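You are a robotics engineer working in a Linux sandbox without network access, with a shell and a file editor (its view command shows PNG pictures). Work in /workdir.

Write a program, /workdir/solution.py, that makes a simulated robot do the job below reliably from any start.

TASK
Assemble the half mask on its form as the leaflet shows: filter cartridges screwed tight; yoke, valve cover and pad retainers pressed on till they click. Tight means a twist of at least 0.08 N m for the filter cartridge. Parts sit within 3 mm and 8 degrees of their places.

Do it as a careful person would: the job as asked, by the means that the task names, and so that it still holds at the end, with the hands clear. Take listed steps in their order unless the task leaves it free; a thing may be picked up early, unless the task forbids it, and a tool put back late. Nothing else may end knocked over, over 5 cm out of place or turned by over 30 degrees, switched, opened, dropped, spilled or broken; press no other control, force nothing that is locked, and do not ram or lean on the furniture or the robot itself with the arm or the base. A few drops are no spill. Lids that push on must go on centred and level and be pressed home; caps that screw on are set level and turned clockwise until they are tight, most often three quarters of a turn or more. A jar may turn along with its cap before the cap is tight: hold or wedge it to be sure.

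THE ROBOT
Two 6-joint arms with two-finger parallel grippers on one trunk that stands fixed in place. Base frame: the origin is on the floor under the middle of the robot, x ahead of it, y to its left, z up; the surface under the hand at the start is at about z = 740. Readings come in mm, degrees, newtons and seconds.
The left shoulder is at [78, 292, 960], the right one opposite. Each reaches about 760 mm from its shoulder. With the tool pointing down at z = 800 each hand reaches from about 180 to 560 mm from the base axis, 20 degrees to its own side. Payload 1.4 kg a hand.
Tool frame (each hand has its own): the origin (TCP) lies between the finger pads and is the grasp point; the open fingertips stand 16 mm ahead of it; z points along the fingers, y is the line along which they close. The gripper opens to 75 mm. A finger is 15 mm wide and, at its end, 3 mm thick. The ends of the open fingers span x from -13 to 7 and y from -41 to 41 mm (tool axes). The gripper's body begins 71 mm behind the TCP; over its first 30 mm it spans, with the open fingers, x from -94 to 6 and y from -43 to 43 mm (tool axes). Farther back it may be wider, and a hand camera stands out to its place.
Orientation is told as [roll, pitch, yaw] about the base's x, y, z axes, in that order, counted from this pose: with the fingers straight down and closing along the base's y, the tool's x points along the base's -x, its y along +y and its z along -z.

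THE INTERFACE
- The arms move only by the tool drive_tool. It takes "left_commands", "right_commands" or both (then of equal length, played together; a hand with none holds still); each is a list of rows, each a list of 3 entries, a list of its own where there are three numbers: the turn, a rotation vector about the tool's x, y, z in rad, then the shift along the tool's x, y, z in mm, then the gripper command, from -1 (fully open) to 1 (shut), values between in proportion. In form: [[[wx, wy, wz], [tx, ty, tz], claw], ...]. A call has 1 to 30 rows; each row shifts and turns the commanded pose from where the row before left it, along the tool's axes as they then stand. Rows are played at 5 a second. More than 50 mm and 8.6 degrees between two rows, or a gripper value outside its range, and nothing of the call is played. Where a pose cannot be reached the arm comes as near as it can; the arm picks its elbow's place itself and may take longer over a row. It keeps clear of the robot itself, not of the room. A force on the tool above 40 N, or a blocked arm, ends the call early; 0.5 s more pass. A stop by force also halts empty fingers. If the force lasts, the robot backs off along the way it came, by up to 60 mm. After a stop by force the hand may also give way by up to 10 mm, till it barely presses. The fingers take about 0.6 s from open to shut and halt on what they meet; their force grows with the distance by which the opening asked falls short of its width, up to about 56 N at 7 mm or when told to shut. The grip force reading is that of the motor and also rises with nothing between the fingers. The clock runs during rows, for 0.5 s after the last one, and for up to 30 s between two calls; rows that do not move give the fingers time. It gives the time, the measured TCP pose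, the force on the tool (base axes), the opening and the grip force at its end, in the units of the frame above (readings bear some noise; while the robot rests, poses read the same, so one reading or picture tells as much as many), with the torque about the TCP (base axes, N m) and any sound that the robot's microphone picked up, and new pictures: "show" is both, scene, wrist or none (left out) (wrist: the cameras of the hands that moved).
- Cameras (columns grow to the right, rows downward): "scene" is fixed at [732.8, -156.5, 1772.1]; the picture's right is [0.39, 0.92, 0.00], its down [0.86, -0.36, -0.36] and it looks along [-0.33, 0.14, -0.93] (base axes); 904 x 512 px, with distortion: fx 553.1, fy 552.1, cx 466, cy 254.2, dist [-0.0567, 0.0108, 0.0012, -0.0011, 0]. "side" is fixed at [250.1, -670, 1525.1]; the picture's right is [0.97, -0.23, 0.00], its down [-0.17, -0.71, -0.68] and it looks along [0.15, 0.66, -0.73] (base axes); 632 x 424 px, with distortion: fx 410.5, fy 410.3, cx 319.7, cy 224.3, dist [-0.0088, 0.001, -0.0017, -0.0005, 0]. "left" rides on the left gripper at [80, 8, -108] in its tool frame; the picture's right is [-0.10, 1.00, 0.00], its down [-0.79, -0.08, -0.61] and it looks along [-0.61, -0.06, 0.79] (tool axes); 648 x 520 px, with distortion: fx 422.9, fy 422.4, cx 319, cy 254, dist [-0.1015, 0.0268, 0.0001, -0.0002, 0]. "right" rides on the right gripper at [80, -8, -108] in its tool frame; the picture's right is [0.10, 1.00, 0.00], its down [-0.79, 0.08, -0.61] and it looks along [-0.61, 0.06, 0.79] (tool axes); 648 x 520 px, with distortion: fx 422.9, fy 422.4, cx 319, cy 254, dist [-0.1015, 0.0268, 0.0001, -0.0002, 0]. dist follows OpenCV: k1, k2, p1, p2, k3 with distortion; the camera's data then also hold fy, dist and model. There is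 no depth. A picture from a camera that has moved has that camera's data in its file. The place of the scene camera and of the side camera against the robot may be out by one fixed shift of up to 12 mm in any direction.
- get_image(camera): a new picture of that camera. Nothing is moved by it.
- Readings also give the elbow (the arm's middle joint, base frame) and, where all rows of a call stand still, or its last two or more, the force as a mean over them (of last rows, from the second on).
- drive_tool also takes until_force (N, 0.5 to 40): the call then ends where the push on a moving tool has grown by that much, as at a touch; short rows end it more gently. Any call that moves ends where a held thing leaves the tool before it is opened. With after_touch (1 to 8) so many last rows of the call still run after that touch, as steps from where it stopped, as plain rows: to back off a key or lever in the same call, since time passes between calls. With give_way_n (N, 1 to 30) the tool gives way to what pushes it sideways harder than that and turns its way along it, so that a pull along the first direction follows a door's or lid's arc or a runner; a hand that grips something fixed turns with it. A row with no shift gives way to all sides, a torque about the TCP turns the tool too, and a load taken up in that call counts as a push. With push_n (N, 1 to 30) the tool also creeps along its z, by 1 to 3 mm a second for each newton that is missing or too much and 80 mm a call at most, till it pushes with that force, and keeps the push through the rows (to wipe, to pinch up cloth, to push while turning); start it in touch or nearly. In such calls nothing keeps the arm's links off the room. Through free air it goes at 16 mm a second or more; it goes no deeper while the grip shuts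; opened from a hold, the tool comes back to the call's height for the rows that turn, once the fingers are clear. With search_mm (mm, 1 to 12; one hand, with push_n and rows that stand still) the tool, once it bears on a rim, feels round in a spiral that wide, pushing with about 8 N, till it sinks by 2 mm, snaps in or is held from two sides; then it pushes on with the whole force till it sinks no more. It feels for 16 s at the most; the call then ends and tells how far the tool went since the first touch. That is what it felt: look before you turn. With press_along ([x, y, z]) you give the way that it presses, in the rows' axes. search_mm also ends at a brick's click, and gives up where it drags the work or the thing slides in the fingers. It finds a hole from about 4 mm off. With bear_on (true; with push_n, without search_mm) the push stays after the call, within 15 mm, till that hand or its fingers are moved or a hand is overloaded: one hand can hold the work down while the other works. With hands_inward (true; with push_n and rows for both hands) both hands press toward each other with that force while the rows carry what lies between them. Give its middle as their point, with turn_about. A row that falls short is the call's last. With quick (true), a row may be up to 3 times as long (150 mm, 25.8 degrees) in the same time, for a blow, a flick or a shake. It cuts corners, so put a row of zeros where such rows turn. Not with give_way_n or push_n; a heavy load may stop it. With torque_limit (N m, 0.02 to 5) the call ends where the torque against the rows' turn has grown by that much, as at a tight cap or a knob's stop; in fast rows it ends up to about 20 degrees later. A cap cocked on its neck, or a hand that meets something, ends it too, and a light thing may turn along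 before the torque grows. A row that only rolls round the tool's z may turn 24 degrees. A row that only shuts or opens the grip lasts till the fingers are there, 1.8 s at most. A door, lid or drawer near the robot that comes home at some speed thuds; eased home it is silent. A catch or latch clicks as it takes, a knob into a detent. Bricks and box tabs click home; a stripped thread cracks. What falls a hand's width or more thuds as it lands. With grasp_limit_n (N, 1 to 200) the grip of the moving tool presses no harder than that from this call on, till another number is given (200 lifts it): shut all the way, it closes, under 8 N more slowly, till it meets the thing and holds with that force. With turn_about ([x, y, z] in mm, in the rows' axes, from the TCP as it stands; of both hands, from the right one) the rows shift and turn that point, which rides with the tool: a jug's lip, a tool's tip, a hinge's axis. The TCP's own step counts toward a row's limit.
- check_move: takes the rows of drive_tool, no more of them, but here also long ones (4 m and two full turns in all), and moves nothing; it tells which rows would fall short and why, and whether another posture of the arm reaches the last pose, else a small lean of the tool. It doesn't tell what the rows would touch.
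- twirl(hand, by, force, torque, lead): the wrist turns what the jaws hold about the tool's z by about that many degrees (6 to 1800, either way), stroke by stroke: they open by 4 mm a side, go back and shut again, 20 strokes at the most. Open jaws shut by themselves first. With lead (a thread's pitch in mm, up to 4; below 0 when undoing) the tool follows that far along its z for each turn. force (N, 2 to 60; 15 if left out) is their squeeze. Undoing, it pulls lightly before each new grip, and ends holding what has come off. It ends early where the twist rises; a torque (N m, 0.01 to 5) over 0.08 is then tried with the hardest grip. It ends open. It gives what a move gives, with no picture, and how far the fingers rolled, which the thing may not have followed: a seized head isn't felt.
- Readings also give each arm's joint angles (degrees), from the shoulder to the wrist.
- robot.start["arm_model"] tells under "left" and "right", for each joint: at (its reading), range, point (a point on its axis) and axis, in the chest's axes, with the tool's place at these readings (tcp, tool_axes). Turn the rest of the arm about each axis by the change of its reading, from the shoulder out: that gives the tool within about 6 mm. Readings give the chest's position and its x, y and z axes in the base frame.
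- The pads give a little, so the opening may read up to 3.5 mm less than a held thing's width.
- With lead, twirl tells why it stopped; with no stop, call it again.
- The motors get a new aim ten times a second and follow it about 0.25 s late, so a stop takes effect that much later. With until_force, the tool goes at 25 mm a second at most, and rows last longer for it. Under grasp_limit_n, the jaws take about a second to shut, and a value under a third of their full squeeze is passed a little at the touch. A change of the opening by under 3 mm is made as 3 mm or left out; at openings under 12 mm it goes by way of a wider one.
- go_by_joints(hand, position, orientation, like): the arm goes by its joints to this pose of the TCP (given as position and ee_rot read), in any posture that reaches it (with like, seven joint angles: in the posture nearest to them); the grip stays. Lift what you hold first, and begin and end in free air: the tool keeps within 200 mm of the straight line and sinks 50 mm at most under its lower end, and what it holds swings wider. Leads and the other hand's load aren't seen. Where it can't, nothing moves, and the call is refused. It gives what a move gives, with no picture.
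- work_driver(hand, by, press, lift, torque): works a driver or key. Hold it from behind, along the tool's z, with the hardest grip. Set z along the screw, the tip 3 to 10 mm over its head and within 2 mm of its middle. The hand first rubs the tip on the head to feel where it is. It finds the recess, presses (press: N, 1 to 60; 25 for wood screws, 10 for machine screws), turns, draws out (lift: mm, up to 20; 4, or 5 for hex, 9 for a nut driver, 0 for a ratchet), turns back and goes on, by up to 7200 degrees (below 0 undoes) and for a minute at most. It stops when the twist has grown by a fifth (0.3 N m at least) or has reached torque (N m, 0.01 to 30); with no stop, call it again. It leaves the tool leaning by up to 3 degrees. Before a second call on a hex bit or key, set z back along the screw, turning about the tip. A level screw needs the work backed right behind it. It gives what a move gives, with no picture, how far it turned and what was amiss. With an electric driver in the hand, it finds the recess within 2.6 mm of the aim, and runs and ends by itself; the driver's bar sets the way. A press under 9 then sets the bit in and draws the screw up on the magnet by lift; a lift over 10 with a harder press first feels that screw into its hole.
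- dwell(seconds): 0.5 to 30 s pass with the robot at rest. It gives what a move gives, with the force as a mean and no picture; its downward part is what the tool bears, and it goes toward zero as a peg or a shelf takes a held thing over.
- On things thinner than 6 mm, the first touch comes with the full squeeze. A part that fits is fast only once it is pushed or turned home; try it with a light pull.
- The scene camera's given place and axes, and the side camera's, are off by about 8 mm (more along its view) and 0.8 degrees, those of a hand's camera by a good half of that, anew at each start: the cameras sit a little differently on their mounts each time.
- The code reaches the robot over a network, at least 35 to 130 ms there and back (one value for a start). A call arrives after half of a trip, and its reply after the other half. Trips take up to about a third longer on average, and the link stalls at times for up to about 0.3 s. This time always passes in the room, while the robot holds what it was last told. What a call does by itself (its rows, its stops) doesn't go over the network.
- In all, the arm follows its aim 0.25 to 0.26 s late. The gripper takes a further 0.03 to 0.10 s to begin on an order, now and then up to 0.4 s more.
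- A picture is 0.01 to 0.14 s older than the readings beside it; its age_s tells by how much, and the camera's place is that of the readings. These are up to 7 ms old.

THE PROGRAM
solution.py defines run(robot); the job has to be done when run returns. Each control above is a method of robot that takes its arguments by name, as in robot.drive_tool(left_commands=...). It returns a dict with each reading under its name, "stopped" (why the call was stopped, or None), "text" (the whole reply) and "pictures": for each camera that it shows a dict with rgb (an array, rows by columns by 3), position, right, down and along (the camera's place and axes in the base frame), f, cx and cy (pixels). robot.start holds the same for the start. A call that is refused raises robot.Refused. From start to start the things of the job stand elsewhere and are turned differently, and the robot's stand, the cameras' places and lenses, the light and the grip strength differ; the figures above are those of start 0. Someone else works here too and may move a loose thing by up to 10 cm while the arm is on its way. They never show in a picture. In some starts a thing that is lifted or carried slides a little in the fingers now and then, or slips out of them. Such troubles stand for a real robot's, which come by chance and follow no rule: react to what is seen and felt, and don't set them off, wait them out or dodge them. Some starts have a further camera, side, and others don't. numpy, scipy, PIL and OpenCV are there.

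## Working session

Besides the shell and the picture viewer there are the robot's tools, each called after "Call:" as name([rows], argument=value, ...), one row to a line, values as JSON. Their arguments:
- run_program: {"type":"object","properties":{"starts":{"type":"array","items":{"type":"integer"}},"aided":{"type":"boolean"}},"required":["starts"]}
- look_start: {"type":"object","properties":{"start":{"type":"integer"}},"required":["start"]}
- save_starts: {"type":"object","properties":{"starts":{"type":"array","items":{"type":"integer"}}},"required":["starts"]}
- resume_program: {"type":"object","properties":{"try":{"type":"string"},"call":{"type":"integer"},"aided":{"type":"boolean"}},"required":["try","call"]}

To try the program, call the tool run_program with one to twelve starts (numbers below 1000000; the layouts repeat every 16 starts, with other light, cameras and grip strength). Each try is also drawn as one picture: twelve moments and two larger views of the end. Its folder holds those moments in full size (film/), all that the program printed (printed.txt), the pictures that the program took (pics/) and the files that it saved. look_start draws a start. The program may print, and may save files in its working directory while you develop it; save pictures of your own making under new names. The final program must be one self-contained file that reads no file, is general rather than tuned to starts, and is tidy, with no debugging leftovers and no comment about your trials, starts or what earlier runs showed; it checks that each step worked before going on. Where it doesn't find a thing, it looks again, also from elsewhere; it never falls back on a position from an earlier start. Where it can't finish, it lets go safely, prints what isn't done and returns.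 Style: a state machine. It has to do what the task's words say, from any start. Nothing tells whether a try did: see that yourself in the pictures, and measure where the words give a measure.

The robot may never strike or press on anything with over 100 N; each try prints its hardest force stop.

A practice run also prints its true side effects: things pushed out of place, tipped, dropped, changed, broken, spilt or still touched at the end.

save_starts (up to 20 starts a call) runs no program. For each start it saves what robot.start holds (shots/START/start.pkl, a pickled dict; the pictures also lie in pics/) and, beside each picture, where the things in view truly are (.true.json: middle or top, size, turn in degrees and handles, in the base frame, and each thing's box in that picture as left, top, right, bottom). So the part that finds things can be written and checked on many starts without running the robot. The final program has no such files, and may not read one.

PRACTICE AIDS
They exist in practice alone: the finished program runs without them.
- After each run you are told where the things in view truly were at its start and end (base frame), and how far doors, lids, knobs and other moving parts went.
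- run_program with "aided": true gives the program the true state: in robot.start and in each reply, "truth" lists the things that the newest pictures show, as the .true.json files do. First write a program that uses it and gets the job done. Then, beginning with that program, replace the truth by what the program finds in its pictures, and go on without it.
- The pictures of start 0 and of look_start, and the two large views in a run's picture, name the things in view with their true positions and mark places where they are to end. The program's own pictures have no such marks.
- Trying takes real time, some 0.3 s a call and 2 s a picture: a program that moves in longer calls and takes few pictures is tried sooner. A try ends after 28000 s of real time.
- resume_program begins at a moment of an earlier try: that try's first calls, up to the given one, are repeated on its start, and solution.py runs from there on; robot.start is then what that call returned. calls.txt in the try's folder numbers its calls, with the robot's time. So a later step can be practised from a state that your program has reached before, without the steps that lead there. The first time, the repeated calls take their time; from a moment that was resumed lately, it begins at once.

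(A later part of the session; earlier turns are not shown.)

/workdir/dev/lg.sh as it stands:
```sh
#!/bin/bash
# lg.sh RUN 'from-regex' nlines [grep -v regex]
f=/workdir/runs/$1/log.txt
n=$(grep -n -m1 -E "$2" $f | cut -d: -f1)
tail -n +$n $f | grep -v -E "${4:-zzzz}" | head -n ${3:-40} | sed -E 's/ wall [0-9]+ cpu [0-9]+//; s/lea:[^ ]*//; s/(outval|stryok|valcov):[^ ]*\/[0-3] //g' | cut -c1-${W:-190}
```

Call:
run_program(starts=[1,4,15,9,10,11,12,13], aided=true)

```text
start 1: the program ran to its end; ended at 1305 s after 842 calls; force stops 0; side effects: none; picture: runs/048_start1/film.png
truly, at the start (base frame, mm): mask facepiece middle [506.0, 289.0, 773.0], turned -43.0 degrees; inlet valve middle [543.0, 38.0, 748.0], turned -155.0 degrees; inlet valve middle [643.0, -25.0, 748.0], turned -124.0 degrees; outlet valve middle [573.0, 127.0, 748.0], turned -45.0 degrees; dust pad middle [560.0, -311.0, 745.0], turned -152.0 degrees; dust pad middle [270.0, -260.0, 745.0], turned -14.0 degrees; valve cover middle [272.0, 78.0, 752.0], turned -111.0 degrees; strap yoke middle [624.0, 222.0, 746.0], turned -95.0 degrees; filter cartridge middle [457.0, -241.0, 758.0], turned -162.0 degrees; pad retainer middle [462.0, -346.0, 747.0], turned 83.0 degrees; filter cartridge middle [359.0, -166.0, 758.0], turned -68.0 degrees; pad retainer middle [465.0, -464.0, 747.0], turned -10.0 degrees
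truly, at the end (base frame, mm): mask facepiece middle [554.0, -120.0, 783.0], turned -91.0 degrees; inlet valve middle [558.0, -81.0, 820.0], turned -175.0 degrees; inlet valve middle [555.0, -160.0, 820.0], turned -124.0 degrees; outlet valve middle [515.0, -119.0, 820.0], turned -75.0 degrees; dust pad middle [557.0, -81.0, 844.0], turned -128.0 degrees; dust pad middle [555.0, -160.0, 844.0], turned -44.0 degrees; valve cover middle [514.0, -119.0, 821.0], turned -150.0 degrees; strap yoke middle [595.0, -121.0, 808.0], turned -90.0 degrees; filter cartridge middle [555.0, -160.0, 826.0], turned -8.0 degrees; pad retainer middle [555.0, -160.0, 845.0], turned 114.0 degrees; filter cartridge middle [557.0, -80.0, 826.0], turned 102.0 degrees; pad retainer middle [557.0, -80.0, 845.0], turned 29.0 degrees

start 4: the program ran to its end; ended at 1295 s after 807 calls; force stops 0; side effects: none; picture: runs/048_start4/film.png
truly, at the start (base frame, mm): mask facepiece middle [514.0, 200.0, 773.0], turned 164.0 degrees; inlet valve middle [670.0, 222.0, 748.0], turned -19.0 degrees; inlet valve middle [364.0, 174.0, 748.0], turned -176.0 degrees; outlet valve middle [526.0, 342.0, 748.0], turned 57.0 degrees; dust pad middle [352.0, 17.0, 745.0], turned -83.0 degrees; dust pad middle [501.0, -179.0, 745.0], turned 177.0 degrees; valve cover middle [579.0, 382.0, 752.0], turned 178.0 degrees; strap yoke middle [757.0, 355.0, 746.0], turned -67.0 degrees; filter cartridge middle [432.0, 52.0, 758.0], turned -171.0 degrees; pad retainer middle [492.0, -420.0, 747.0], turned 139.0 degrees; filter cartridge middle [407.0, -175.0, 758.0], turned -44.0 degrees; pad retainer middle [774.0, -307.0, 747.0], turned 93.0 degrees
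truly, at the end (base frame, mm): mask facepiece middle [554.0, -20.0, 783.0], turned -91.0 degrees; inlet valve middle [556.0, -60.0, 820.0], turned -52.0 degrees; inlet valve middle [558.0, 19.0, 820.0], turned 176.0 degrees; outlet valve middle [514.0, -20.0, 820.0], turned 15.0 degrees; dust pad middle [558.0, 20.0, 844.0], turned -58.0 degrees; dust pad middle [556.0, -60.0, 844.0], turned -168.0 degrees; valve cover middle [514.0, -19.0, 821.0], turned 131.0 degrees; strap yoke middle [595.0, -21.0, 808.0], turned -91.0 degrees; filter cartridge middle [555.0, -60.0, 826.0], turned 7.0 degrees; pad retainer middle [557.0, 20.0, 845.0], turned 180.0 degrees; filter cartridge middle [557.0, 20.0, 826.0], turned 144.0 degrees; pad retainer middle [800.0, -307.0, 747.0], turned 90.0 degrees; yellow wedge middle [493.0, -609.0, 753.0], turned 180.0 degrees
FETCH: the fingers met the retainer badly, at 0 mm
DRAG: the retainer is out of reach
DRAG: the retainer is out of reach
DRAG: the retainer is out of reach
DRAG: the retainer is out of reach
DRAG: the retainer is out of reach

start 15: the program ran to its end; ended at 1575 s after 1034 calls; force stops 0; side effects: none; picture: runs/048_start15/film.png
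truly, at the start (base frame, mm): mask facepiece middle [318.0, -46.0, 773.0], turned 35.0 degrees; inlet valve middle [733.0, 323.0, 748.0], turned -65.0 degrees; inlet valve middle [470.0, 241.0, 748.0], turned 160.0 degrees; outlet valve middle [496.0, 116.0, 748.0], turned -102.0 degrees; dust pad middle [503.0, -476.0, 745.0], turned -107.0 degrees; dust pad middle [619.0, -178.0, 745.0], turned -67.0 degrees; valve cover middle [678.0, 16.0, 752.0], turned 29.0 degrees; strap yoke middle [370.0, 209.0, 746.0], turned 169.0 degrees; filter cartridge middle [744.0, -292.0, 758.0], turned -34.0 degrees; pad retainer middle [479.0, -184.0, 747.0], turned -32.0 degrees; filter cartridge middle [379.0, -254.0, 758.0], turned -136.0 degrees; pad retainer middle [415.0, -356.0, 747.0], turned -65.0 degrees; yellow wedge middle [493.0, -609.0, 753.0], turned 180.0 degrees; red wedge middle [475.0, -722.0, 753.0], turned -3.0 degrees; red wedge middle [590.0, -609.0, 753.0], turned 0.0 degrees
truly, at the end (base frame, mm): mask facepiece middle [554.0, -20.0, 783.0], turned -91.0 degrees; outlet valve middle [514.0, -20.0, 820.0], turned -136.0 degrees; dust pad middle [557.0, 20.0, 844.0], turned -44.0 degrees; dust pad middle [556.0, -61.0, 844.0], turned -48.0 degrees; valve cover middle [514.0, -19.0, 821.0], turned 29.0 degrees; strap yoke middle [595.0, -21.0, 808.0], turned 88.0 degrees; filter cartridge middle [555.0, -60.0, 826.0], turned 172.0 degrees; pad retainer middle [557.0, 20.0, 845.0], turned -7.0 degrees; filter cartridge middle [557.0, 20.0, 826.0], turned 66.0 degrees; pad retainer middle [555.0, -60.0, 845.0], turned -30.0 degrees; yellow wedge middle [493.0, -609.0, 753.0], turned 180.0 degrees
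OFFER: the outlet valve does not go on

start 9: the program ran to its end; ended at 1251 s after 747 calls; force stops 0; side effects: none; picture: runs/048_start9/film.png
truly, at the start (base frame, mm): mask facepiece middle [576.0, 127.0, 773.0], turned -68.0 degrees; inlet valve middle [415.0, 144.0, 748.0], turned -125.0 degrees; inlet valve middle [480.0, 15.0, 748.0], turned -25.0 degrees; outlet valve middle [540.0, 243.0, 748.0], turned -43.0 degrees; dust pad middle [637.0, -425.0, 745.0], turned -122.0 degrees; dust pad middle [410.0, -184.0, 745.0], turned -63.0 degrees; valve cover middle [451.0, 266.0, 752.0], turned 53.0 degrees; strap yoke middle [569.0, 324.0, 746.0], turned 25.0 degrees; filter cartridge middle [345.0, -31.0, 758.0], turned 30.0 degrees; pad retainer middle [612.0, -331.0, 747.0], turned -14.0 degrees; filter cartridge middle [461.0, -284.0, 758.0], turned 167.0 degrees; pad retainer middle [501.0, -478.0, 747.0], turned 121.0 degrees
truly, at the end (base frame, mm): mask facepiece middle [553.0, -120.0, 783.0], turned -90.0 degrees; inlet valve middle [556.0, -160.0, 820.0], turned -164.0 degrees; inlet valve middle [556.0, -80.0, 820.0], turned -39.0 degrees; dust pad middle [637.0, -425.0, 745.0], turned -122.0 degrees; dust pad middle [410.0, -184.0, 745.0], turned -63.0 degrees; valve cover middle [513.0, -120.0, 821.0], turned 16.0 degrees; strap yoke middle [594.0, -120.0, 808.0], turned -89.0 degrees; filter cartridge middle [427.0, -98.0, 758.0], turned 65.0 degrees; pad retainer middle [612.0, -331.0, 747.0], turned -14.0 degrees; filter cartridge middle [555.0, -80.0, 826.0], turned 16.0 degrees; pad retainer middle [501.0, -478.0, 747.0], turned 121.0 degrees; yellow wedge middle [493.0, -709.0, 753.0], turned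 180.0 degrees; red wedge middle [590.0, -709.0, 753.0], turned 0.0 degrees
OFFER: the cartridge slipped out of the fingers
FETCH: the cartridge is not where it was
FETCH: the cartridge is not where it was
CHOOSE: no cartridge is to be seen
CHOOSE: no cartridge is to be seen
CHOOSE: no cartridge is to be seen
CHOOSE: no cartridge is to be seen

start 10: the program ran to its end; ended at 1271 s after 807 calls; force stops 0; side effects: none; picture: runs/048_start10/film.png
truly, at the start (base frame, mm): mask facepiece middle [548.0, 155.0, 773.0], turned 33.0 degrees; inlet valve middle [468.0, 276.0, 748.0], turned -82.0 degrees; inlet valve middle [350.0, -117.0, 748.0], turned 149.0 degrees; outlet valve middle [413.0, 226.0, 748.0], turned -16.0 degrees; dust pad middle [664.0, -327.0, 745.0], turned -9.0 degrees; dust pad middle [437.0, -296.0, 745.0], turned 98.0 degrees; valve cover middle [333.0, 145.0, 752.0], turned -115.0 degrees; strap yoke middle [623.0, 300.0, 746.0], turned -36.0 degrees; filter cartridge middle [438.0, -179.0, 758.0], turned -155.0 degrees; pad retainer middle [431.0, -397.0, 747.0], turned 144.0 degrees; filter cartridge middle [438.0, -76.0, 758.0], turned 24.0 degrees; pad retainer middle [451.0, -537.0, 747.0], turned 179.0 degrees
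truly, at the end (base frame, mm): mask facepiece middle [554.0, -71.0, 783.0], turned -91.0 degrees; inlet valve middle [556.0, -111.0, 820.0], turned -122.0 degrees; inlet valve middle [556.0, -31.0, 820.0], turned 155.0 degrees; outlet valve middle [514.0, -71.0, 820.0], turned -46.0 degrees; dust pad middle [555.0, -111.0, 844.0], turned 8.0 degrees; dust pad middle [557.0, -31.0, 844.0], turned 129.0 degrees; valve cover middle [514.0, -70.0, 821.0], turned -141.0 degrees; strap yoke middle [595.0, -71.0, 808.0], turned -89.0 degrees; filter cartridge middle [557.0, -31.0, 826.0], turned 26.0 degrees; pad retainer middle [556.0, -111.0, 845.0], turned -177.0 degrees; filter cartridge middle [556.0, -111.0, 826.0], turned -155.0 degrees; pad retainer middle [557.0, -31.0, 845.0], turned -125.0 degrees; yellow wedge middle [493.0, -659.0, 753.0], turned 180.0 degrees
FETCH: the dust pad is not where it was

start 11: the program ran to its end; ended at 567 s after 210 calls; force stops 0; side effects: none; picture: runs/048_start11/film.png
truly, at the start (base frame, mm): mask facepiece middle [697.0, 179.0, 773.0], turned 113.0 degrees; inlet valve middle [464.0, 195.0, 748.0], turned 40.0 degrees; inlet valve middle [630.0, 49.0, 748.0], turned -33.0 degrees; outlet valve middle [475.0, -31.0, 748.0], turned -152.0 degrees; dust pad middle [378.0, -490.0, 745.0], turned -99.0 degrees; dust pad middle [677.0, -515.0, 745.0], turned -138.0 degrees; valve cover middle [370.0, -96.0, 752.0], turned -88.0 degrees; strap yoke middle [448.0, 79.0, 746.0], turned 14.0 degrees; filter cartridge middle [369.0, -586.0, 758.0], turned -81.0 degrees; pad retainer middle [400.0, -281.0, 747.0], turned 78.0 degrees; filter cartridge middle [517.0, -492.0, 758.0], turned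 -83.0 degrees; pad retainer middle [543.0, -342.0, 747.0], turned 27.0 degrees
truly, at the end (base frame, mm): mask facepiece middle [385.0, 85.0, 780.0], turned -31.0 degrees; inlet valve middle [464.0, 195.0, 748.0], turned 40.0 degrees; inlet valve middle [630.0, 49.0, 748.0], turned -33.0 degrees; outlet valve middle [475.0, -31.0, 748.0], turned -152.0 degrees; dust pad middle [378.0, -490.0, 745.0], turned -99.0 degrees; dust pad middle [677.0, -515.0, 745.0], turned -138.0 degrees; valve cover middle [370.0, -96.0, 752.0], turned -88.0 degrees; strap yoke middle [457.0, 79.0, 747.0], turned 14.0 degrees; filter cartridge middle [369.0, -586.0, 758.0], turned -81.0 degrees; pad retainer middle [400.0, -281.0, 747.0], turned 78.0 degrees; filter cartridge middle [517.0, -492.0, 758.0], turned -83.0 degrees; pad retainer middle [543.0, -342.0, 747.0], turned 27.0 degrees; leaflet middle [843.0, -238.0, 873.0], turned -91.0 degrees; yellow wedge middle [493.0, -759.0, 753.0], turned 180.0 degrees; red wedge middle [590.0, -759.0, 753.0], turned 0.0 degrees
FETCH: the facepiece is not where it was
FETCH: the facepiece is not where it was
CHOOSE: no facepiece is to be seen
CHOOSE: no facepiece is to be seen
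CHOOSE: no facepiece is to be seen
CHOOSE: no facepiece is to be seen
CHOOSE: no facepiece is to be seen

start 12: the program ran to its end; ended at 1436 s after 961 calls; force stops 0; side effects: none; picture: runs/048_start12/film.png
truly, at the start (base frame, mm): mask facepiece middle [552.0, 253.0, 773.0], turned -40.0 degrees; inlet valve middle [388.0, 46.0, 748.0], turned 1.0 degrees; inlet valve middle [426.0, -7.0, 748.0], turned 156.0 degrees; outlet valve middle [329.0, 108.0, 748.0], turned 19.0 degrees; dust pad middle [688.0, -477.0, 745.0], turned -120.0 degrees; dust pad middle [654.0, -345.0, 745.0], turned -113.0 degrees; valve cover middle [462.0, 119.0, 752.0], turned -8.0 degrees; strap yoke middle [604.0, 414.0, 746.0], turned -9.0 degrees; filter cartridge middle [606.0, -200.0, 758.0], turned 12.0 degrees; pad retainer middle [501.0, -189.0, 747.0], turned -158.0 degrees; filter cartridge middle [310.0, -245.0, 758.0], turned -3.0 degrees; pad retainer middle [573.0, -332.0, 747.0], turned -176.0 degrees; yellow wedge middle [493.0, -609.0, 753.0], turned 180.0 degrees; red wedge middle [475.0, -722.0, 753.0], turned -3.0 degrees; red wedge middle [590.0, -609.0, 753.0], turned 0.0 degrees
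truly, at the end (base frame, mm): mask facepiece middle [554.0, -20.0, 783.0], turned -91.0 degrees; inlet valve middle [558.0, 19.0, 820.0], turned 20.0 degrees; inlet valve middle [556.0, -60.0, 820.0], turned 163.0 degrees; outlet valve middle [515.0, -20.0, 820.0], turned -4.0 degrees; dust pad middle [556.0, -60.0, 844.0], turned -71.0 degrees; dust pad middle [558.0, 19.0, 844.0], turned -70.0 degrees; valve cover middle [514.0, -20.0, 821.0], turned -21.0 degrees; strap yoke middle [595.0, -21.0, 808.0], turned -91.0 degrees; filter cartridge middle [557.0, 20.0, 826.0], turned -146.0 degrees; pad retainer middle [556.0, -60.0, 845.0], turned -153.0 degrees; filter cartridge middle [556.0, -60.0, 826.0], turned 149.0 degrees; pad retainer middle [557.0, 20.0, 845.0], turned -140.0 degrees; yellow wedge middle [493.0, -609.0, 753.0], turned 180.0 degrees
FETCH: the inlet valve is not where it was
OFFER: a pose is out of reach
OFFER: a pose is out of reach

start 13: the program ran to its end; ended at 1184 s after 754 calls; force stops 0; side effects: none; picture: runs/048_start13/film.png
truly, at the start (base frame, mm): mask facepiece middle [603.0, 138.0, 773.0], turned 111.0 degrees; inlet valve middle [397.0, 166.0, 748.0], turned -103.0 degrees; inlet valve middle [299.0, 114.0, 748.0], turned 46.0 degrees; outlet valve middle [570.0, 252.0, 748.0], turned 147.0 degrees; dust pad middle [366.0, -353.0, 745.0], turned -71.0 degrees; dust pad middle [470.0, -385.0, 745.0], turned 20.0 degrees; valve cover middle [501.0, 351.0, 752.0], turned -121.0 degrees; strap yoke middle [463.0, 45.0, 746.0], turned -118.0 degrees; filter cartridge middle [465.0, -238.0, 758.0], turned -53.0 degrees; pad retainer middle [308.0, -182.0, 747.0], turned 152.0 degrees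; filter cartridge middle [375.0, -34.0, 758.0], turned 165.0 degrees; pad retainer middle [624.0, -316.0, 747.0], turned 80.0 degrees
truly, at the end (base frame, mm): mask facepiece middle [554.0, -70.0, 783.0], turned -91.0 degrees; inlet valve middle [556.0, -111.0, 820.0], turned -142.0 degrees; inlet valve middle [557.0, -31.0, 820.0], turned 14.0 degrees; outlet valve middle [514.0, -69.0, 820.0], turned 115.0 degrees; dust pad middle [555.0, -110.0, 844.0], turned -36.0 degrees; dust pad middle [557.0, -31.0, 844.0], turned 60.0 degrees; valve cover middle [514.0, -70.0, 821.0], turned -173.0 degrees; strap yoke middle [595.0, -71.0, 808.0], turned -91.0 degrees; filter cartridge middle [557.0, -30.0, 826.0], turned 134.0 degrees; pad retainer middle [555.0, -110.0, 845.0], turned 137.0 degrees; filter cartridge middle [555.0, -110.0, 826.0], turned -43.0 degrees; pad retainer middle [557.0, -30.0, 845.0], turned 105.0 degrees; yellow wedge middle [493.0, -659.0, 753.0], turned 180.0 degrees
```

```bash
cd /workdir/dev; ./lg.sh 048_start11 'SURVEY' 70 'settle|moved'
```

```text
== c0 t0 SURVEY facepiece None | 
  things form fix 583,-166 | leafle fix 778,-234 | facepi loo 728,183 | yoke loo 454,320 | outlet loo 504,-24 | inlet  loo 494,202 | inlet  loo 662,55 | valve  loo 399,-90 | cartri loo 394,-
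== c6 t18 CALIBRATE facepiece None | masfac:697,179,773/113/0
    v000 see form OK s 0.93 n 530 sur 2.1 at [ 562.8 -163.9  740.3] 0.5 drift [ 0.3 -0.3  1.4]
    v000 see retainer OK s 0.90 n 266 sur 0.8 at [ 409.9 -272.4  740.3] 0.0 drift [ 0.   0.2 -0.2]
    v001 see form OK s 0.90 n 473 sur 0.9 at [ 563.4 -161.7  740.2] 0.7 drift [-0.  -0.6  1. ]
    v001 see retainer OK s 0.88 n 312 sur 0.9 at [ 409.7 -272.2  740.2] 0.0 drift [-0.4 -0.1  0.3]
    v002 see form OK s 0.92 n 471 sur 0.9 at [ 563.5 -161.2  740.2] 0.8 drift [-0.7 -0.3 -0.2]
    v002 see retainer OK s 0.93 n 205 sur 0.8 at [ 554.4 -332.1  740.2] 0.0 drift [-0.1  0.4 -0.5]
    v002 see retainer OK s 0.92 n 311 sur 1.1 at [ 409.6 -271.1  740.2] 0.0 drift [-0.1  0.7 -1. ]
    v002 see inlet valve OK s 0.95 n 67 sur 0.6 at [639.2  60.5 740.2] 0.0 drift [ 0.2 -0.2  0.6]
    v003 see form OK s 0.92 n 400 sur 1.4 at [ 558.8 -165.8  740.1] 0.2 drift [ 0.3 -0.   0.2]
    v003 see retainer OK s 0.92 n 267 sur 0.6 at [ 547.7 -337.1  740.1] 0.0 drift [-0.1  0.2 -0.3]
    v003 see outlet valve OK s 0.92 n 66 sur 0.3 at [478.2 -25.1 740.1] 0.0 drift [ 0.1 -0.1  0. ]
    v004 see form OK s 0.91 n 384 sur 1.4 at [ 558.8 -166.2  739.8] 0.3 drift [-0.2 -0.6  0.2]
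    v004 see retainer OK s 0.92 n 311 sur 0.7 at [ 547.7 -337.7  739.7] 0.0 drift [-0.4 -0.4 -0. ]
    v004 see dust pad OK s 0.94 n 110 sur 0.6 at [ 682.4 -510.8  739.6] 0.0 drift [ 0.  -0.5  0.2]
    v004 see inlet valve OK s 0.95 n 41 sur 0.5 at [635.   55.4 739.6] 0.0 drift [ 0.1 -0.5 -0. ]
    v005 see form OK s 0.92 n 335 sur 1.4 at [ 558.4 -166.8  739.5] 0.3 drift [ 0.6  0.2 -0.4]
    v005 see outlet valve OK s 0.93 n 69 sur 0.2 at [478.  -26.1 739.5] 0.0 drift [ 0.1 -0.1  0.3]
    v005 see inlet valve OK s 0.96 n 68 sur 0.2 at [635.1  55.8 739.5] 0.0 drift [ 0.1 -0.1  0.2]
  offsets [  0.42  -0.63  -0.09  -0.65   2.78  -1.6    0.23  -1.14   0.1   -1.17   0.3    1.77 739.54  -0.     0.01   0.    -5.    -0.42  -0.27] [array([  78.34,    9.78, -104.45]), array([ 
== c26 t65 CHOOSE facepiece None | masfac:697,179,773/113/0 
  plan facepiece [700.16 181.55] 21.7 left tilt 46.5 w 30.7 spot [380.  90.]
== c27 t72 FETCH facepiece left | masfac:697,179,773/113/0 
    v006 see facepiece OK s 0.80 n 508 sur 1.6 at [699.  183.2 739.6] -156.9 drift [ 0.6 -0.4  1.5]
    v007 see facepiece OK s 0.70 n 531 sur 1.5 at [699.  183.7 739.6] -156.7 drift [ 0.6 -0.8  1.9]
    v008 see facepiece OK s 0.64 n 469 sur 1.6 at [699.  183.7 739.6] -156.7 drift [ 0.8 -1.4  1.7]
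== c46 t100 STAGE facepiece left | masfac:696,179,793/113/0
    v011 see facepiece FAIL s 0.37 n 513 sur 1.9 at [380.5  88.1 739.7] 45.7 drift [0. 0. 0.]
== c54 t121 CHOOSE facepiece left | masfac:385,85,780/-31/6
  plan facepiece [380.48  88.14] 27.0 right tilt 20.0 w 30.7 spot None
== c55 t152 FETCH facepiece right | masfac:385,85,780/-31/6
    v012 see facepiece FAIL s 0.51 n 651 sur 3.6 at [380.5  88.1 739.7] 60.7 drift [0. 0. 0.]
!! FETCH: the facepiece is not where it was
== c58 t160 RECOVER facepiece right | masfac:385,85,780/-31/6
== c60 t187 SURVEY facepiece right | masfac:385,85,780/-31/6
  things form fix 558,-166 | leafle fix 750,-232 | facepi loo 383,93 | yoke loo 490,93 | outlet loo 477,-25 | inlet  loo 466,200 | inlet  loo 633,56 | valve  loo 374,-91 | cartri loo 373,-58
== c65 t203 CHOOSE facepiece right | masfac:385,85,780/-31/6
  plan facepiece [383.34  93.39] 26.1 right tilt 23.0 w 30.7 spot None
== c66 t209 FETCH facepiece right | masfac:385,85,780/-31/6
    v013 see facepiece FAIL s 0.45 n 593 sur 2.6 at [383.3  93.4 739.7] 53.0 drift [0. 0. 0.]
!! FETCH: the facepiece is not where it was
== c69 t216 RECOVER facepiece right | masfac:385,85,780/-31/6
== c71 t244 SURVEY facepiece right | masfac:385,85,780/-31/6
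  things form fix 558,-166 | leafle fix 750,-232 | facepi mis 383,93 | yoke loo 490,93 | outlet loo 477,-25 | inlet  loo 466,200 | inlet  loo 633,56 | valve  loo 374,-91 | cartri loo 373,-58
== c98 t309 CHOOSE facepiece right | masfac:385,85,780/-31/6 
!! CHOOSE: no facepiece is to be seen
== c98 t309 RECOVER facepiece right | masfac:385,85,780/-31/6 
== c99 t312 SURVEY facepiece right | masfac:385,85,780/-31/6 
  things form fix 558,-166 | leafle fix 750,-232 | facepi mis 383,93 | yoke loo 462,81 | outlet loo 477,-25 | inlet  loo 466,200 | inlet  loo 633,56 | valve  loo 374,-91 | cartri loo 373,-58
== c126 t374 CHOOSE facepiece right | masfac:385,85,780/-31/6 
!! CHOOSE: no facepiece is to be seen
== c126 t374 RECOVER facepiece right | masfac:385,85,780/-31/6 
== c127 t376 SURVEY facepiece right | masfac:385,85,780/-31/6 
  things form fix 558,-166 | leafle fix 750,-232 | facepi mis 383,93 | yoke loo 489,92 | outlet loo 477,-25 | inlet  loo 466,200 | inlet  loo 633,56 | valve  loo 374,-91 | cartri loo 373,-58
== c154 t438 CHOOSE facepiece right | masfac:385,85,780/-31/6 
!! CHOOSE: no facepiece is to be seen
== c154 t438 RECOVER facepiece right | masfac:385,85,780/-31/6 
== c155 t440 SURVEY facepiece right | masfac:385,85,780/-31/6 
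  things form fix 558,-166 | leafle fix 750,-232 | facepi mis 383,93 | yoke loo 489,92 | outlet loo 477,-25 | inlet  loo 466,200 | inlet  loo 633,56 | valve  loo 374,-91 | cartri loo 373,-58
== c182 t502 CHOOSE facepiece right | masfac:385,85,780/-31/6 
!! CHOOSE: no facepiece is to be seen
== c182 t502 RECOVER facepiece right | masfac:385,85,780/-31/6 
== c183 t505 SURVEY facepiece right | masfac:385,85,780/-31/6 
  things form fix 558,-166 | leafle fix 750,-232 | facepi mis 383,93 | yoke loo 489,92 | outlet loo 477,-25 | inlet  loo 466,200 | inlet  loo 633,56 | valve  loo 374,-91 | cartri loo 373,-58
== c210 t567 CHOOSE facepiece right | masfac:385,85,780/-31/6 
!! CHOOSE: no facepiece is to be seen
== end c210 t567 wall 523 done 0 troubles [7, 0, 0, 0, 0, 0, 0, 0, 0, 0, 0, 0]
```

View /workdir/runs/048_start11/film.png

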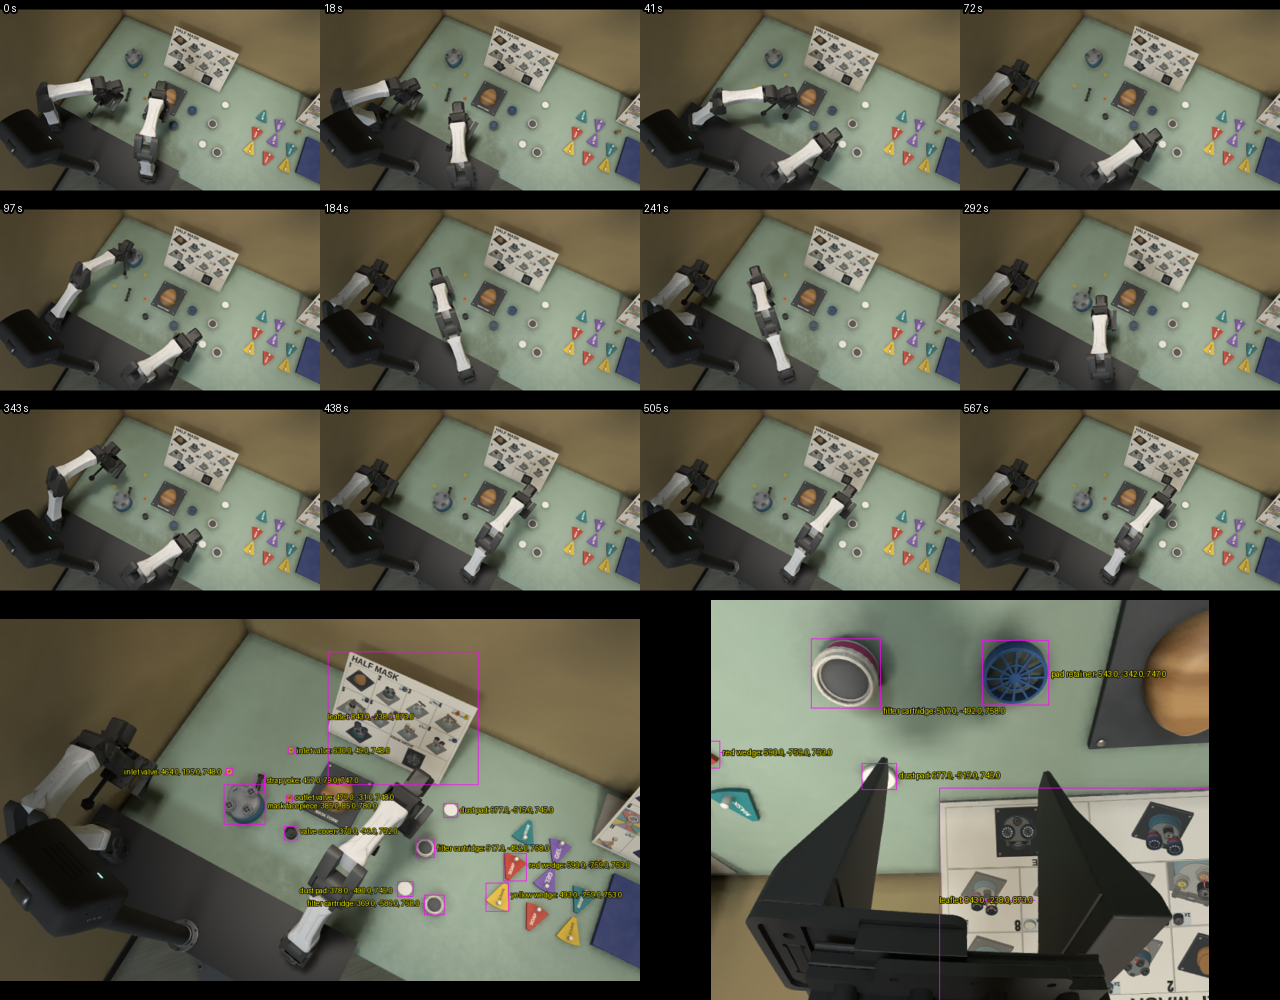

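```bash
cd /workdir/dev; cat src/s65_search.py src/s50_map.py; ls /workdir/runs/048_start11/pics | head -20
```

```text
# ---------------------------------------------------------------- finding things by their colours

# Lack of green, warmth and brightness (logarithms, against the table beside it): means, then spreads.
PAINTS = {
    "table": ((0, 0, -0.1), (0.04, 0.12, 0.45)),
    "white": ((0.095, 0.025, 0.38), (0.045, 0.07, 0.2)),
    "paper": ((0.095, 0.02, 0.15), (0.045, 0.08, 0.45)),
    "pale": ((0.085, 0.035, 0.13), (0.045, 0.07, 0.25)),
    "grey": ((0.115, -0.015, -0.08), (0.045, 0.06, 0.25)),
    "slate": ((0.11, -0.01, -0.55), (0.05, 0.07, 0.28)),
    "black": ((0.1, 0, -1.05), (0.06, 0.08, 0.42)),
    "yellow": ((-0.35, 0.6, -0.27), (0.17, 0.24, 0.4)),
    "orange": ((0.04, 0.62, -0.4), (0.13, 0.24, 0.4)),
    "blue": ((0.11, -0.27, -0.52), (0.07, 0.16, 0.35)),
    "wood": ((0.04, 0.36, -0.05), (0.08, 0.13, 0.35)),
}


def circle(radius, z, count=16, at=(0, 0)):
    angle = np.arange(count) * 2 * np.pi / count
    return np.c_[at[0] + radius * np.cos(angle), at[1] + radius * np.sin(angle), np.full(count, z)]


def frame(length, width, z):
    corners = np.array([(length, width, z), (-length, width, z), (-length, -width, z), (length, -width, z)], float)
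    return np.vstack([np.linspace(a, b, 7, endpoint=False) for a, b in zip(corners, np.roll(corners, -1, 0))])


def strips(rises, offsets):
    return np.array([UPSLOPE * max(s, 0) + X * min(s, 0) + Y * y for s in rises for y in offsets])


def oval(length, width, z):
    return np.c_[egg(length, width)[::4], np.full(24, z)]


# For each kind: patches of points with their paint. The first marks its middle, the last lies round it.
PATCHES = {
    FORM: [("wood", np.vstack([circle(20, 40), oval(52, 42, 20)])), ("slate", np.vstack([frame(88, 78, 10), oval(78, 68, 10)])),
           ("table", frame(104, 94, 0))],
    LEAFLET: [("paper", strips((8, 30, 60, 90), np.linspace(-200, 200, 9))),
              ("table", np.vstack([strips((-8, -20, -32), np.linspace(-200, 200, 7)), strips((0, 12), (-245, -222, 222, 245))]))],
    FACEPIECE: [("grey", np.vstack([circle(8, 55), oval(30, 24, 54), oval(52, 44, 47)])),
                ("slate", np.vstack([circle(5.5, 63, 8, at) for at in PORTS.values()])), ("table", oval(76, 66, 0))],
    YOKE: [("black", np.linspace((-44, 0, 9), (44, 0, 9), 16)), ("table", frame(54, 16, 3))],
    OUTLET: [("orange", np.vstack([circle(2, 6, 4), circle(6, 2, 8)])), ("table", circle(17, 0))],
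    INLET: [("yellow", np.vstack([circle(2, 6, 4), circle(6, 2, 8)])), ("table", circle(17, 0))],
    COVER: [("black", np.vstack([circle(6, 24, 6), circle(15, 22)])), ("table", circle(26, 0))],
    CARTRIDGE: [("slate", np.vstack([circle(6, 32, 6), circle(15, 32)])), ("pale", circle(25.5, 33)), ("table", circle(36, 12))],
    PAD: [("white", np.vstack([circle(7, 10, 6), circle(18, 10)])), ("table", circle(29, 0))],
    RETAINER: [("blue", np.vstack([circle(8, 13, 8), circle(25, 12)])), ("table", circle(37, 0))],
}


class Survey:
    """A picture of the table, with its colours told against the table's own."""

    STEP = 3.0
    GRID = np.stack(np.meshgrid(np.arange(180, 880, STEP), np.arange(-760, 660, STEP), indexing="ij"), -1)

    def __init__(self, picture, table):
        self.picture, self.table, self.back = picture, table, inv(picture.pose)
        red, green, blue = np.moveaxis(np.log(picture.rgb + 4), -1, 0)
        tone = np.dstack([(red + blue) / 2 - green, (red - blue) / 2, (red + green + blue) / 3])
        samples, shown = self.level(tone, 0)
        samples = samples[shown]
        usual = np.percentile(samples, (30, 50, 50), 0).diagonal() if len(samples) else np.zeros(3)
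        for width in (0.05, 0.03, 0.02):
            weights = np.exp(-0.5 * (((samples - usual) / (width, 2 * width, 20 * width)) ** 2).sum(-1))
            usual = (weights @ samples + usual) / (weights.sum() + 1)
        size, local = int(55 * picture.focal[0] / (picture.pose[2, 3] - table)), usual
        for width in (0.035, 0.025):
            bare = np.exp(-0.5 * (((tone - local) / (width, 2 * width, 16 * width)) ** 2).sum(-1)) * (picture.blocked == 0)
            sums = cv2.blur(cv2.blur(np.dstack([bare[..., None] * tone, bare]), (2 * size + 1,) * 2), (size + 1,) * 2)
            local = (sums[..., :3] + 0.02 * usual) / (sums[..., 3:] + 0.02)
        self.paints = {name: np.exp(-0.5 * (((tone - local - mean) / width) ** 2).sum(-1)).astype(np.float32)
                       for name, (mean, width) in PAINTS.items()}

    def level(self, image, height):
        """An image laid on the grid at a height over the table, and which of its cells show."""
        seen = apply(self.back, np.dstack([self.GRID, np.full(self.GRID.shape[:2], self.table + height)]))
        return self.picture.sample(self.picture.project(seen), image), self.picture.shows(seen)

    def seeds(self, kind):
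        """Places where there is a patch of a kind's main paint, of about its size."""
        paint, points = PATCHES[kind][0]
        image, shown = self.level(self.paints[paint], points[:, 2].mean())
        size = np.sqrt(points[:, :2].var(0).prod() ** 0.5 + 30) / self.STEP
        inner, outer = (cv2.GaussianBlur(image * shown, (0, 0), k * size) for k in (1, 2.2))
        response = inner - outer
        peaks = (response == ndimage.maximum_filter(response, 7)) & (response > 0.04)
        return self.GRID[peaks][np.argsort(-response[peaks])[:10]]

    def scores(self, kind, places, yaw):
        """How well a kind, turned by a yaw, matches at each of the places: from 0 to 1."""
        R, patches, score = rot(Z * yaw * DEG), PATCHES[kind], 1.0
        for paint, points in patches:
            if paint == "table":
                points = points[~kind.shape.hides(points + (0, 0, 0.5), (self.picture.pose[:3, 3] - places.mean(0)) @ R)]
            seen = apply(self.back, places[:, None] + points @ R.T)
            shown, pixels = self.picture.shows(seen), self.picture.project(seen)
            shares = shown / np.maximum(shown.sum(1, keepdims=True), 0.85 * len(points))
            score = score * (self.picture.sample(pixels, self.paints[paint]) * shares).sum(1)
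        spill = (self.picture.sample(pixels, self.paints[patches[0][0]]) * shares).sum(1)
        return score ** (2 / len(patches)) * (1 - spill) ** 3

    def match(self, kind, at):
        """The best score of a kind near a place, and its pose. The leaflet faces the robot."""
        grid = np.stack(np.meshgrid(*[np.linspace(-1, 1, 7)] * 2), -1).reshape(-1, 2)
        reach, yaws = (170, np.arange(-24, 25, 12)) if kind is LEAFLET else (0.25 * kind.radius + 3, np.arange(0, max(kind.period, 1), 12))
        for narrowing in (1, 3, 9):
            places = np.c_[at + grid * reach / narrowing, np.full(len(grid), self.table)]
            scores = np.array([self.scores(kind, places, yaw) for yaw in yaws])
            turn, place = np.unravel_index(scores.argmax(), scores.shape)
            at, yaw = places[place, :2], yaws[turn]
            yaws = yaw + np.unique(np.arange(-2, 3) * 4 / narrowing * bool(kind.period))
            if scores.max() < 0.05:
                break
        return scores.max(), upright((*at, self.table), yaw)

    def find(self, kinds):
        matches = [Sighting(*self.match(kind, at), kind, self.picture) for kind in kinds for at in self.seeds(kind)]
        return [sighting for sighting in matches if sighting.score > 0.2]

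    def extent(self):
        """How far the bare table is seen to go to each side."""
        bare, shown = self.level(self.paints["table"], 0)
        y = self.GRID[0, ndimage.binary_opening((bare > 0.8) & shown, np.ones((20, 4))).any(0), 1]
        return {hand: (side * y).max(initial=0) for hand, side in SIDE.items()}

    def clutter(self, things):
        """Lumps for whatever else lies on the table near these things."""
        bare, shown = self.level(self.paints["table"], 0)
        taken = cv2.blur(((bare < 0.05) & shown).astype(np.float32), (5, 5))[::5, ::5] > 0.6
        cells = self.GRID[::5, ::5][taken]
        points = np.c_[cells, np.full(len(cells), -1e3), np.zeros(len(cells))]
        gaps = [(clearances(points, t.kind.lumps_at(t.place)), 15 + 0.7 * t.kind.height) for t in things]
        keep = np.all([gap > own for gap, own in gaps], 0) & np.any([gap < 170 for gap, _ in gaps], 0)
        return [(x, y, 0, 0, 0, 12, self.table + 28) for x, y in cells[keep]]


Sighting = collections.namedtuple("Sighting", "score place kind picture")


def covers(kind, T, point):
    """Whether a point lies well within the footprint of a thing at T."""
    return clearances(np.array([(*point[:2], -1e3, 0)]), kind.lumps_at(T))[0] < 10 - 0.1 * kind.radius


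def distinct(sightings):
    """The sightings that no surer one contradicts, the surest first."""
    kept = []
    for new in sorted(sightings, key=lambda sighting: -sighting.score):
        if not any(covers(a.kind, a.place, b.place[:3, 3]) for old in kept for a, b in ((old, new), (new, old))):
            kept.append(new)
    return kept


# ---------------------------------------------------------------- what is known about the room and the arms

class Map:
    """A Kalman filter over the arms' joint offsets, the table's height, the scene camera's error and the places of standing things."""

    OFFSETS = {"left": slice(0, 6), "right": slice(6, 12)}
    SCENE = slice(13, 19)
    SAG = np.array([0, 0.12, 0.04, 1.0, 0.8, 0]) / 100
    PLAY = np.array([0.2, 0.14, 0.14, 0.2, 0.2, 0.25])

    def __init__(self):
        self.state = np.r_[np.tile([0, -1.0, 0, -0.2, 0, 0], 2), 740.0, np.zeros(6)]
        self.cover = np.diag(np.r_[np.tile([1.0, 1.2, 1.3, 1.8, 1.6, 2.2], 2), 2.5, np.repeat((0.7 * DEG, 9), 3)] ** 2)
        self.vantages = {}

    @property
    def table(self):
        return self.state[12]

    def joint_error(self, hand, q):
        """True minus read joint angles: fixed offsets, and the sag under the hand's weight."""
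        T, axes, points = chain(hand, q)
        levers = (axes * np.cross(apply(T, (-35, 0, -120)) - points, -Z)).sum(1)
        return self.state[self.OFFSETS[hand]] + self.SAG * levers

    def add(self):
        """Room for one more thing: x, y, height over the table, yaw."""
        self.state, self.cover = np.pad(self.state, (0, 4)), np.pad(self.cover, (0, 4))
        return slice(len(self.state) - 4, len(self.state))

    def put(self, slot, T, doubt):
        self.state[slot] = (*T[:2, 3], T[2, 3] - self.table, yaw_of(T))
        self.cover[slot], self.cover[:, slot] = 0, 0
        self.cover[slot, slot] = np.diag(np.square(doubt))

    def tie_to_scene(self, slot, camera):
        """A place read from the scene camera's picture shares that camera's error."""
        ray = self.place(slot)[:3, 3] - camera[:3, 3]
        slopes = np.eye(len(self.state))
        slopes[slot, self.SCENE][:2] = (np.eye(3) - np.outer(ray, Z) / ray[2])[:2] @ np.c_[-skew(ray), np.eye(3)]
        self.cover = slopes @ self.cover @ slopes.T

    def loosen(self, slot, doubt):
        self.cover[slot, slot] += np.diag(np.square(doubt))

    def place(self, slot):
        x, y, lift, yaw = self.state[slot]
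        return upright((x, y, self.table + lift), yaw)

    def camera(self, view):
        """Where a hand's camera truly was for a picture."""
        return chain(view.hand, view.q + self.joint_error(view.hand, view.q))[0] @ view.tool

    def predict(self, view, slot):
        """A thing's pose in a hand camera's frame, its covariance, and its slopes against the state."""
        tool, axes, points = chain(view.hand, view.q + self.joint_error(view.hand, view.q))
        back, place = inv(tool @ view.tool), self.place(slot)
        R, T = back[:3, :3], back @ place
        H = np.zeros((6, len(self.state)))
        joints = -DEG * np.vstack([R @ axes.T, R @ np.cross(axes, place[:3, 3] - points).T])
        H[:, self.OFFSETS[view.hand]] = joints
        H[3:, 12] = R @ Z
        H[:, slot] = np.block([[np.zeros((3, 3)), DEG * R[:, 2:]], [R, np.zeros((3, 1))]])
        noise = (joints * self.PLAY) @ (joints * self.PLAY).T + spread(T, 0.3, (0.2, 0.2, 0.1), 0.5, 0.15)
        return T, H @ self.cover @ H.T + noise, H

    def learn(self, view, slot, fit):
        """Take in a fit, unless it is one more of a well known thing from the same place."""
        if np.linalg.norm(view.pose[:3, 3] - self.vantages.get(slot.start, 0)) < 30 and self.cover[slot, slot][0, 0] < 4:
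            return
        self.vantages[slot.start] = view.pose[:3, 3]
        T, S, H = self.predict(view, slot)
        gain = self.cover @ H.T @ np.linalg.inv(S)
        self.state += gain @ difference(fit.T, T)
        self.cover -= gain @ (S - fit.covariance) @ gain.T
000_left.json
000_left.png
000_right.json
000_right.png
000_scene.json
000_scene.png
000_side.json
000_side.png
004_scene.json
004_scene.png
008_scene.json
008_scene.png
014_left.json
014_left.png
018_left.json
018_left.png
022_left.json
022_left.png
028_right.json
028_right.png
```

```bash
cd /workdir/dev; grep -n -E '^==|^!!|plan' /workdir/runs/048_start9/log.txt | sed -n '52,75p' | sed -E 's/ wall [0-9]+ cpu [0-9]+//; s/lea:[^ ]*//; s/(masfac|inlval|outval|stryok|valcov):[^ ]*\/[0-3] //g' | cut -c1-170
```

```text
375:== c582 t882 CHOOSE cartridge right | filcar:427,-98,758/65/180 filcar:555,-80,826/16/0
376:  plan cartridge [683.96  -9.55] 17.0 left tilt 52.5 w 57.5 spot [380. -60.]
377:== c583 t887 FETCH cartridge left | filcar:427,-98,758/65/180 filcar:555,-80,826/16/0
379:!! FETCH: the cartridge is not where it was
380:== c587 t896 RECOVER cartridge left | filcar:427,-98,758/65/180 filcar:555,-80,826/16/0 
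381:== c589 t901 SURVEY cartridge left | filcar:427,-98,758/65/180 filcar:555,-80,826/16/0 
383:== c612 t955 CHOOSE cartridge left | filcar:427,-98,758/65/180 filcar:555,-80,826/16/0
384:  plan cartridge [680.93 -15.58] 17.0 left tilt 54.0 w 57.5 spot [380. -60.]
385:== c613 t960 FETCH cartridge left | filcar:427,-98,758/65/180 filcar:555,-80,826/16/0
387:!! FETCH: the cartridge is not where it was
388:== c617 t969 RECOVER cartridge left | filcar:427,-98,758/65/180 filcar:555,-80,826/16/0 
389:== c619 t974 SURVEY cartridge left | filcar:427,-98,758/65/180 filcar:555,-80,826/16/0 
392:== c651 t1045 CHOOSE cartridge left | filcar:427,-98,758/65/180 filcar:555,-80,826/16/0
393:!! CHOOSE: no cartridge is to be seen
394:== c651 t1045 RECOVER cartridge left | filcar:427,-98,758/65/180 filcar:555,-80,826/16/0
395:== c652 t1046 SURVEY cartridge left | filcar:427,-98,758/65/180 filcar:555,-80,826/16/0
397:== c683 t1113 CHOOSE cartridge left | filcar:427,-98,758/65/180 filcar:555,-80,826/16/0
398:!! CHOOSE: no cartridge is to be seen
399:== c683 t1113 RECOVER cartridge left | filcar:427,-98,758/65/180 filcar:555,-80,826/16/0
400:== c684 t1115 SURVEY cartridge left | filcar:427,-98,758/65/180 filcar:555,-80,826/16/0
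402:== c715 t1182 CHOOSE cartridge left | filcar:427,-98,758/65/180 filcar:555,-80,826/16/0
403:!! CHOOSE: no cartridge is to be seen
404:== c715 t1182 RECOVER cartridge left | filcar:427,-98,758/65/180 filcar:555,-80,826/16/0
405:== c716 t1184 SURVEY cartridge left | filcar:427,-98,758/65/180 filcar:555,-80,826/16/0
```

```bash
cd /workdir/dev; sed -n '352,374p' /workdir/runs/048_start9/log.txt | sed -E 's/ wall [0-9]+ cpu [0-9]+//; s/lea:[^ ]*//; s/(masfac|inlval|outval|stryok|valcov):[^ ]*\/[0-3] //g' | cut -c1-250; grep -h -E 'slip|left the|moved.*\[.*\] \[.*\]' /workdir/runs/04[678]*/log.txt | grep -E 'slip|left the' | cut -c1-200
```

```text
  t=795 c537 STOPPED stopped in row 4 (right hand): the torque grew by the amount asked; the commanded pose is now the measured one
  t=795 c537 reply {'stopped in row 4 (right hand)': 'the torque grew by the amount asked; the commanded pose is now the measured one'}
      work 27 [-0. -0. -4.] F [0.8, 0.9, -0.8] T [0.07, -0.03, 0.0] az 69 stopped in row 4 (right hand): the torque grew by the amount asked; the commanded pose is now the measured one
    v095 see facepiece OK s 0.58 n 62 sur 2.7 at [ 572.4 -111.   749.8] -0.1 drift [-2.8  0.3 -2.8]
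    v095 see cartridge OK s 0.89 n 328 sur 3.2 at [572.8 -71.2 810.1] 0.0 drift [-6.  -1.2  0.7]
   measure cartridge [ 1.2   1.03 -0.89]
== c541 t801 CHOOSE cartridge right | filcar:557,-80,826/14/0 
  plan cartridge [360.64 -23.47] 22.0 right tilt 20.0 w 57.5 spot None
== c541 t801 FETCH cartridge right | filcar:557,-80,826/14/0 
    v096 see cartridge OK s 0.90 n 329 sur 0.5 at [359.4 -24.9 738.7] 0.0 drift [-0.2 -0.2 -0.4]
      settle 1 [-0.2  0.4 -0.3]
    v097 see cartridge OK s 0.89 n 328 sur 0.6 at [359.7 -24.7 738.7] 0.0 drift [-0.3 -0.5 -0.3]
      settle 2 [0.2 0.1 0.2]
    v098 see cartridge OK s 0.88 n 335 sur 0.9 at [359.7 -24.7 738.7] 0.0 drift [-0.3 -0.8 -0.4]
    v099 load cartridge OK s 0.90 n 310 sur 0.8 moved [0.5 0.1 0.2] [-0.1 -0.   0. ] w 56.9
== c558 t825 OFFER cartridge right | filcar:345,-32,782/30/0 filcar:555,-80,826/16/0
  t=828 c559 STOPPED stopped in row 7 (right hand): the held thing left the tool; the commanded pose is now the measured one
  t=828 c559 reply {'stopped in row 7 (right hand)': 'the held thing left the tool; the commanded pose is now the measured one'}
!! OFFER: the cartridge slipped out of the fingers
== c559 t828 RECOVER cartridge right | filcar:345,-32,782/30/0 filcar:555,-80,826/16/0
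      grip [36.8] moved [ 0.9 -1.1 -0.2]
== c560 t830 SURVEY cartridge right | filcar:345,-32,782/30/0 filcar:555,-80,826/16/0
  things form fix 572,-111 | leafle fix 762,-131 | facepi fix 572,-110 | yoke fix 616,-108 | outlet fix 531,-111 | inlet  fix 573,-150 | inlet  fix 573,-71 | valve  fix 532,-110 | cartri fix 572,-71 | dust p loo 428,-179 | retain loo 632,-322 | cartr
  t=922 c617 STOPPED stopped in row 3 (right hand): the held thing left the tool; the commanded pose is now the measured one
  t=922 c617 reply {'stopped in row 3 (right hand)': 'the held thing left the tool; the commanded pose is now the measured one'}
  t=1096 c640 STOPPED stopped in row 3 (right hand): the held thing left the tool; the commanded pose is now the measured one
  t=1096 c640 reply {'stopped in row 3 (right hand)': 'the held thing left the tool; the commanded pose is now the measured one'}
  t=828 c559 STOPPED stopped in row 7 (right hand): the held thing left the tool; the commanded pose is now the measured one
  t=828 c559 reply {'stopped in row 7 (right hand)': 'the held thing left the tool; the commanded pose is now the measured one'}
!! OFFER: the cartridge slipped out of the fingers
```

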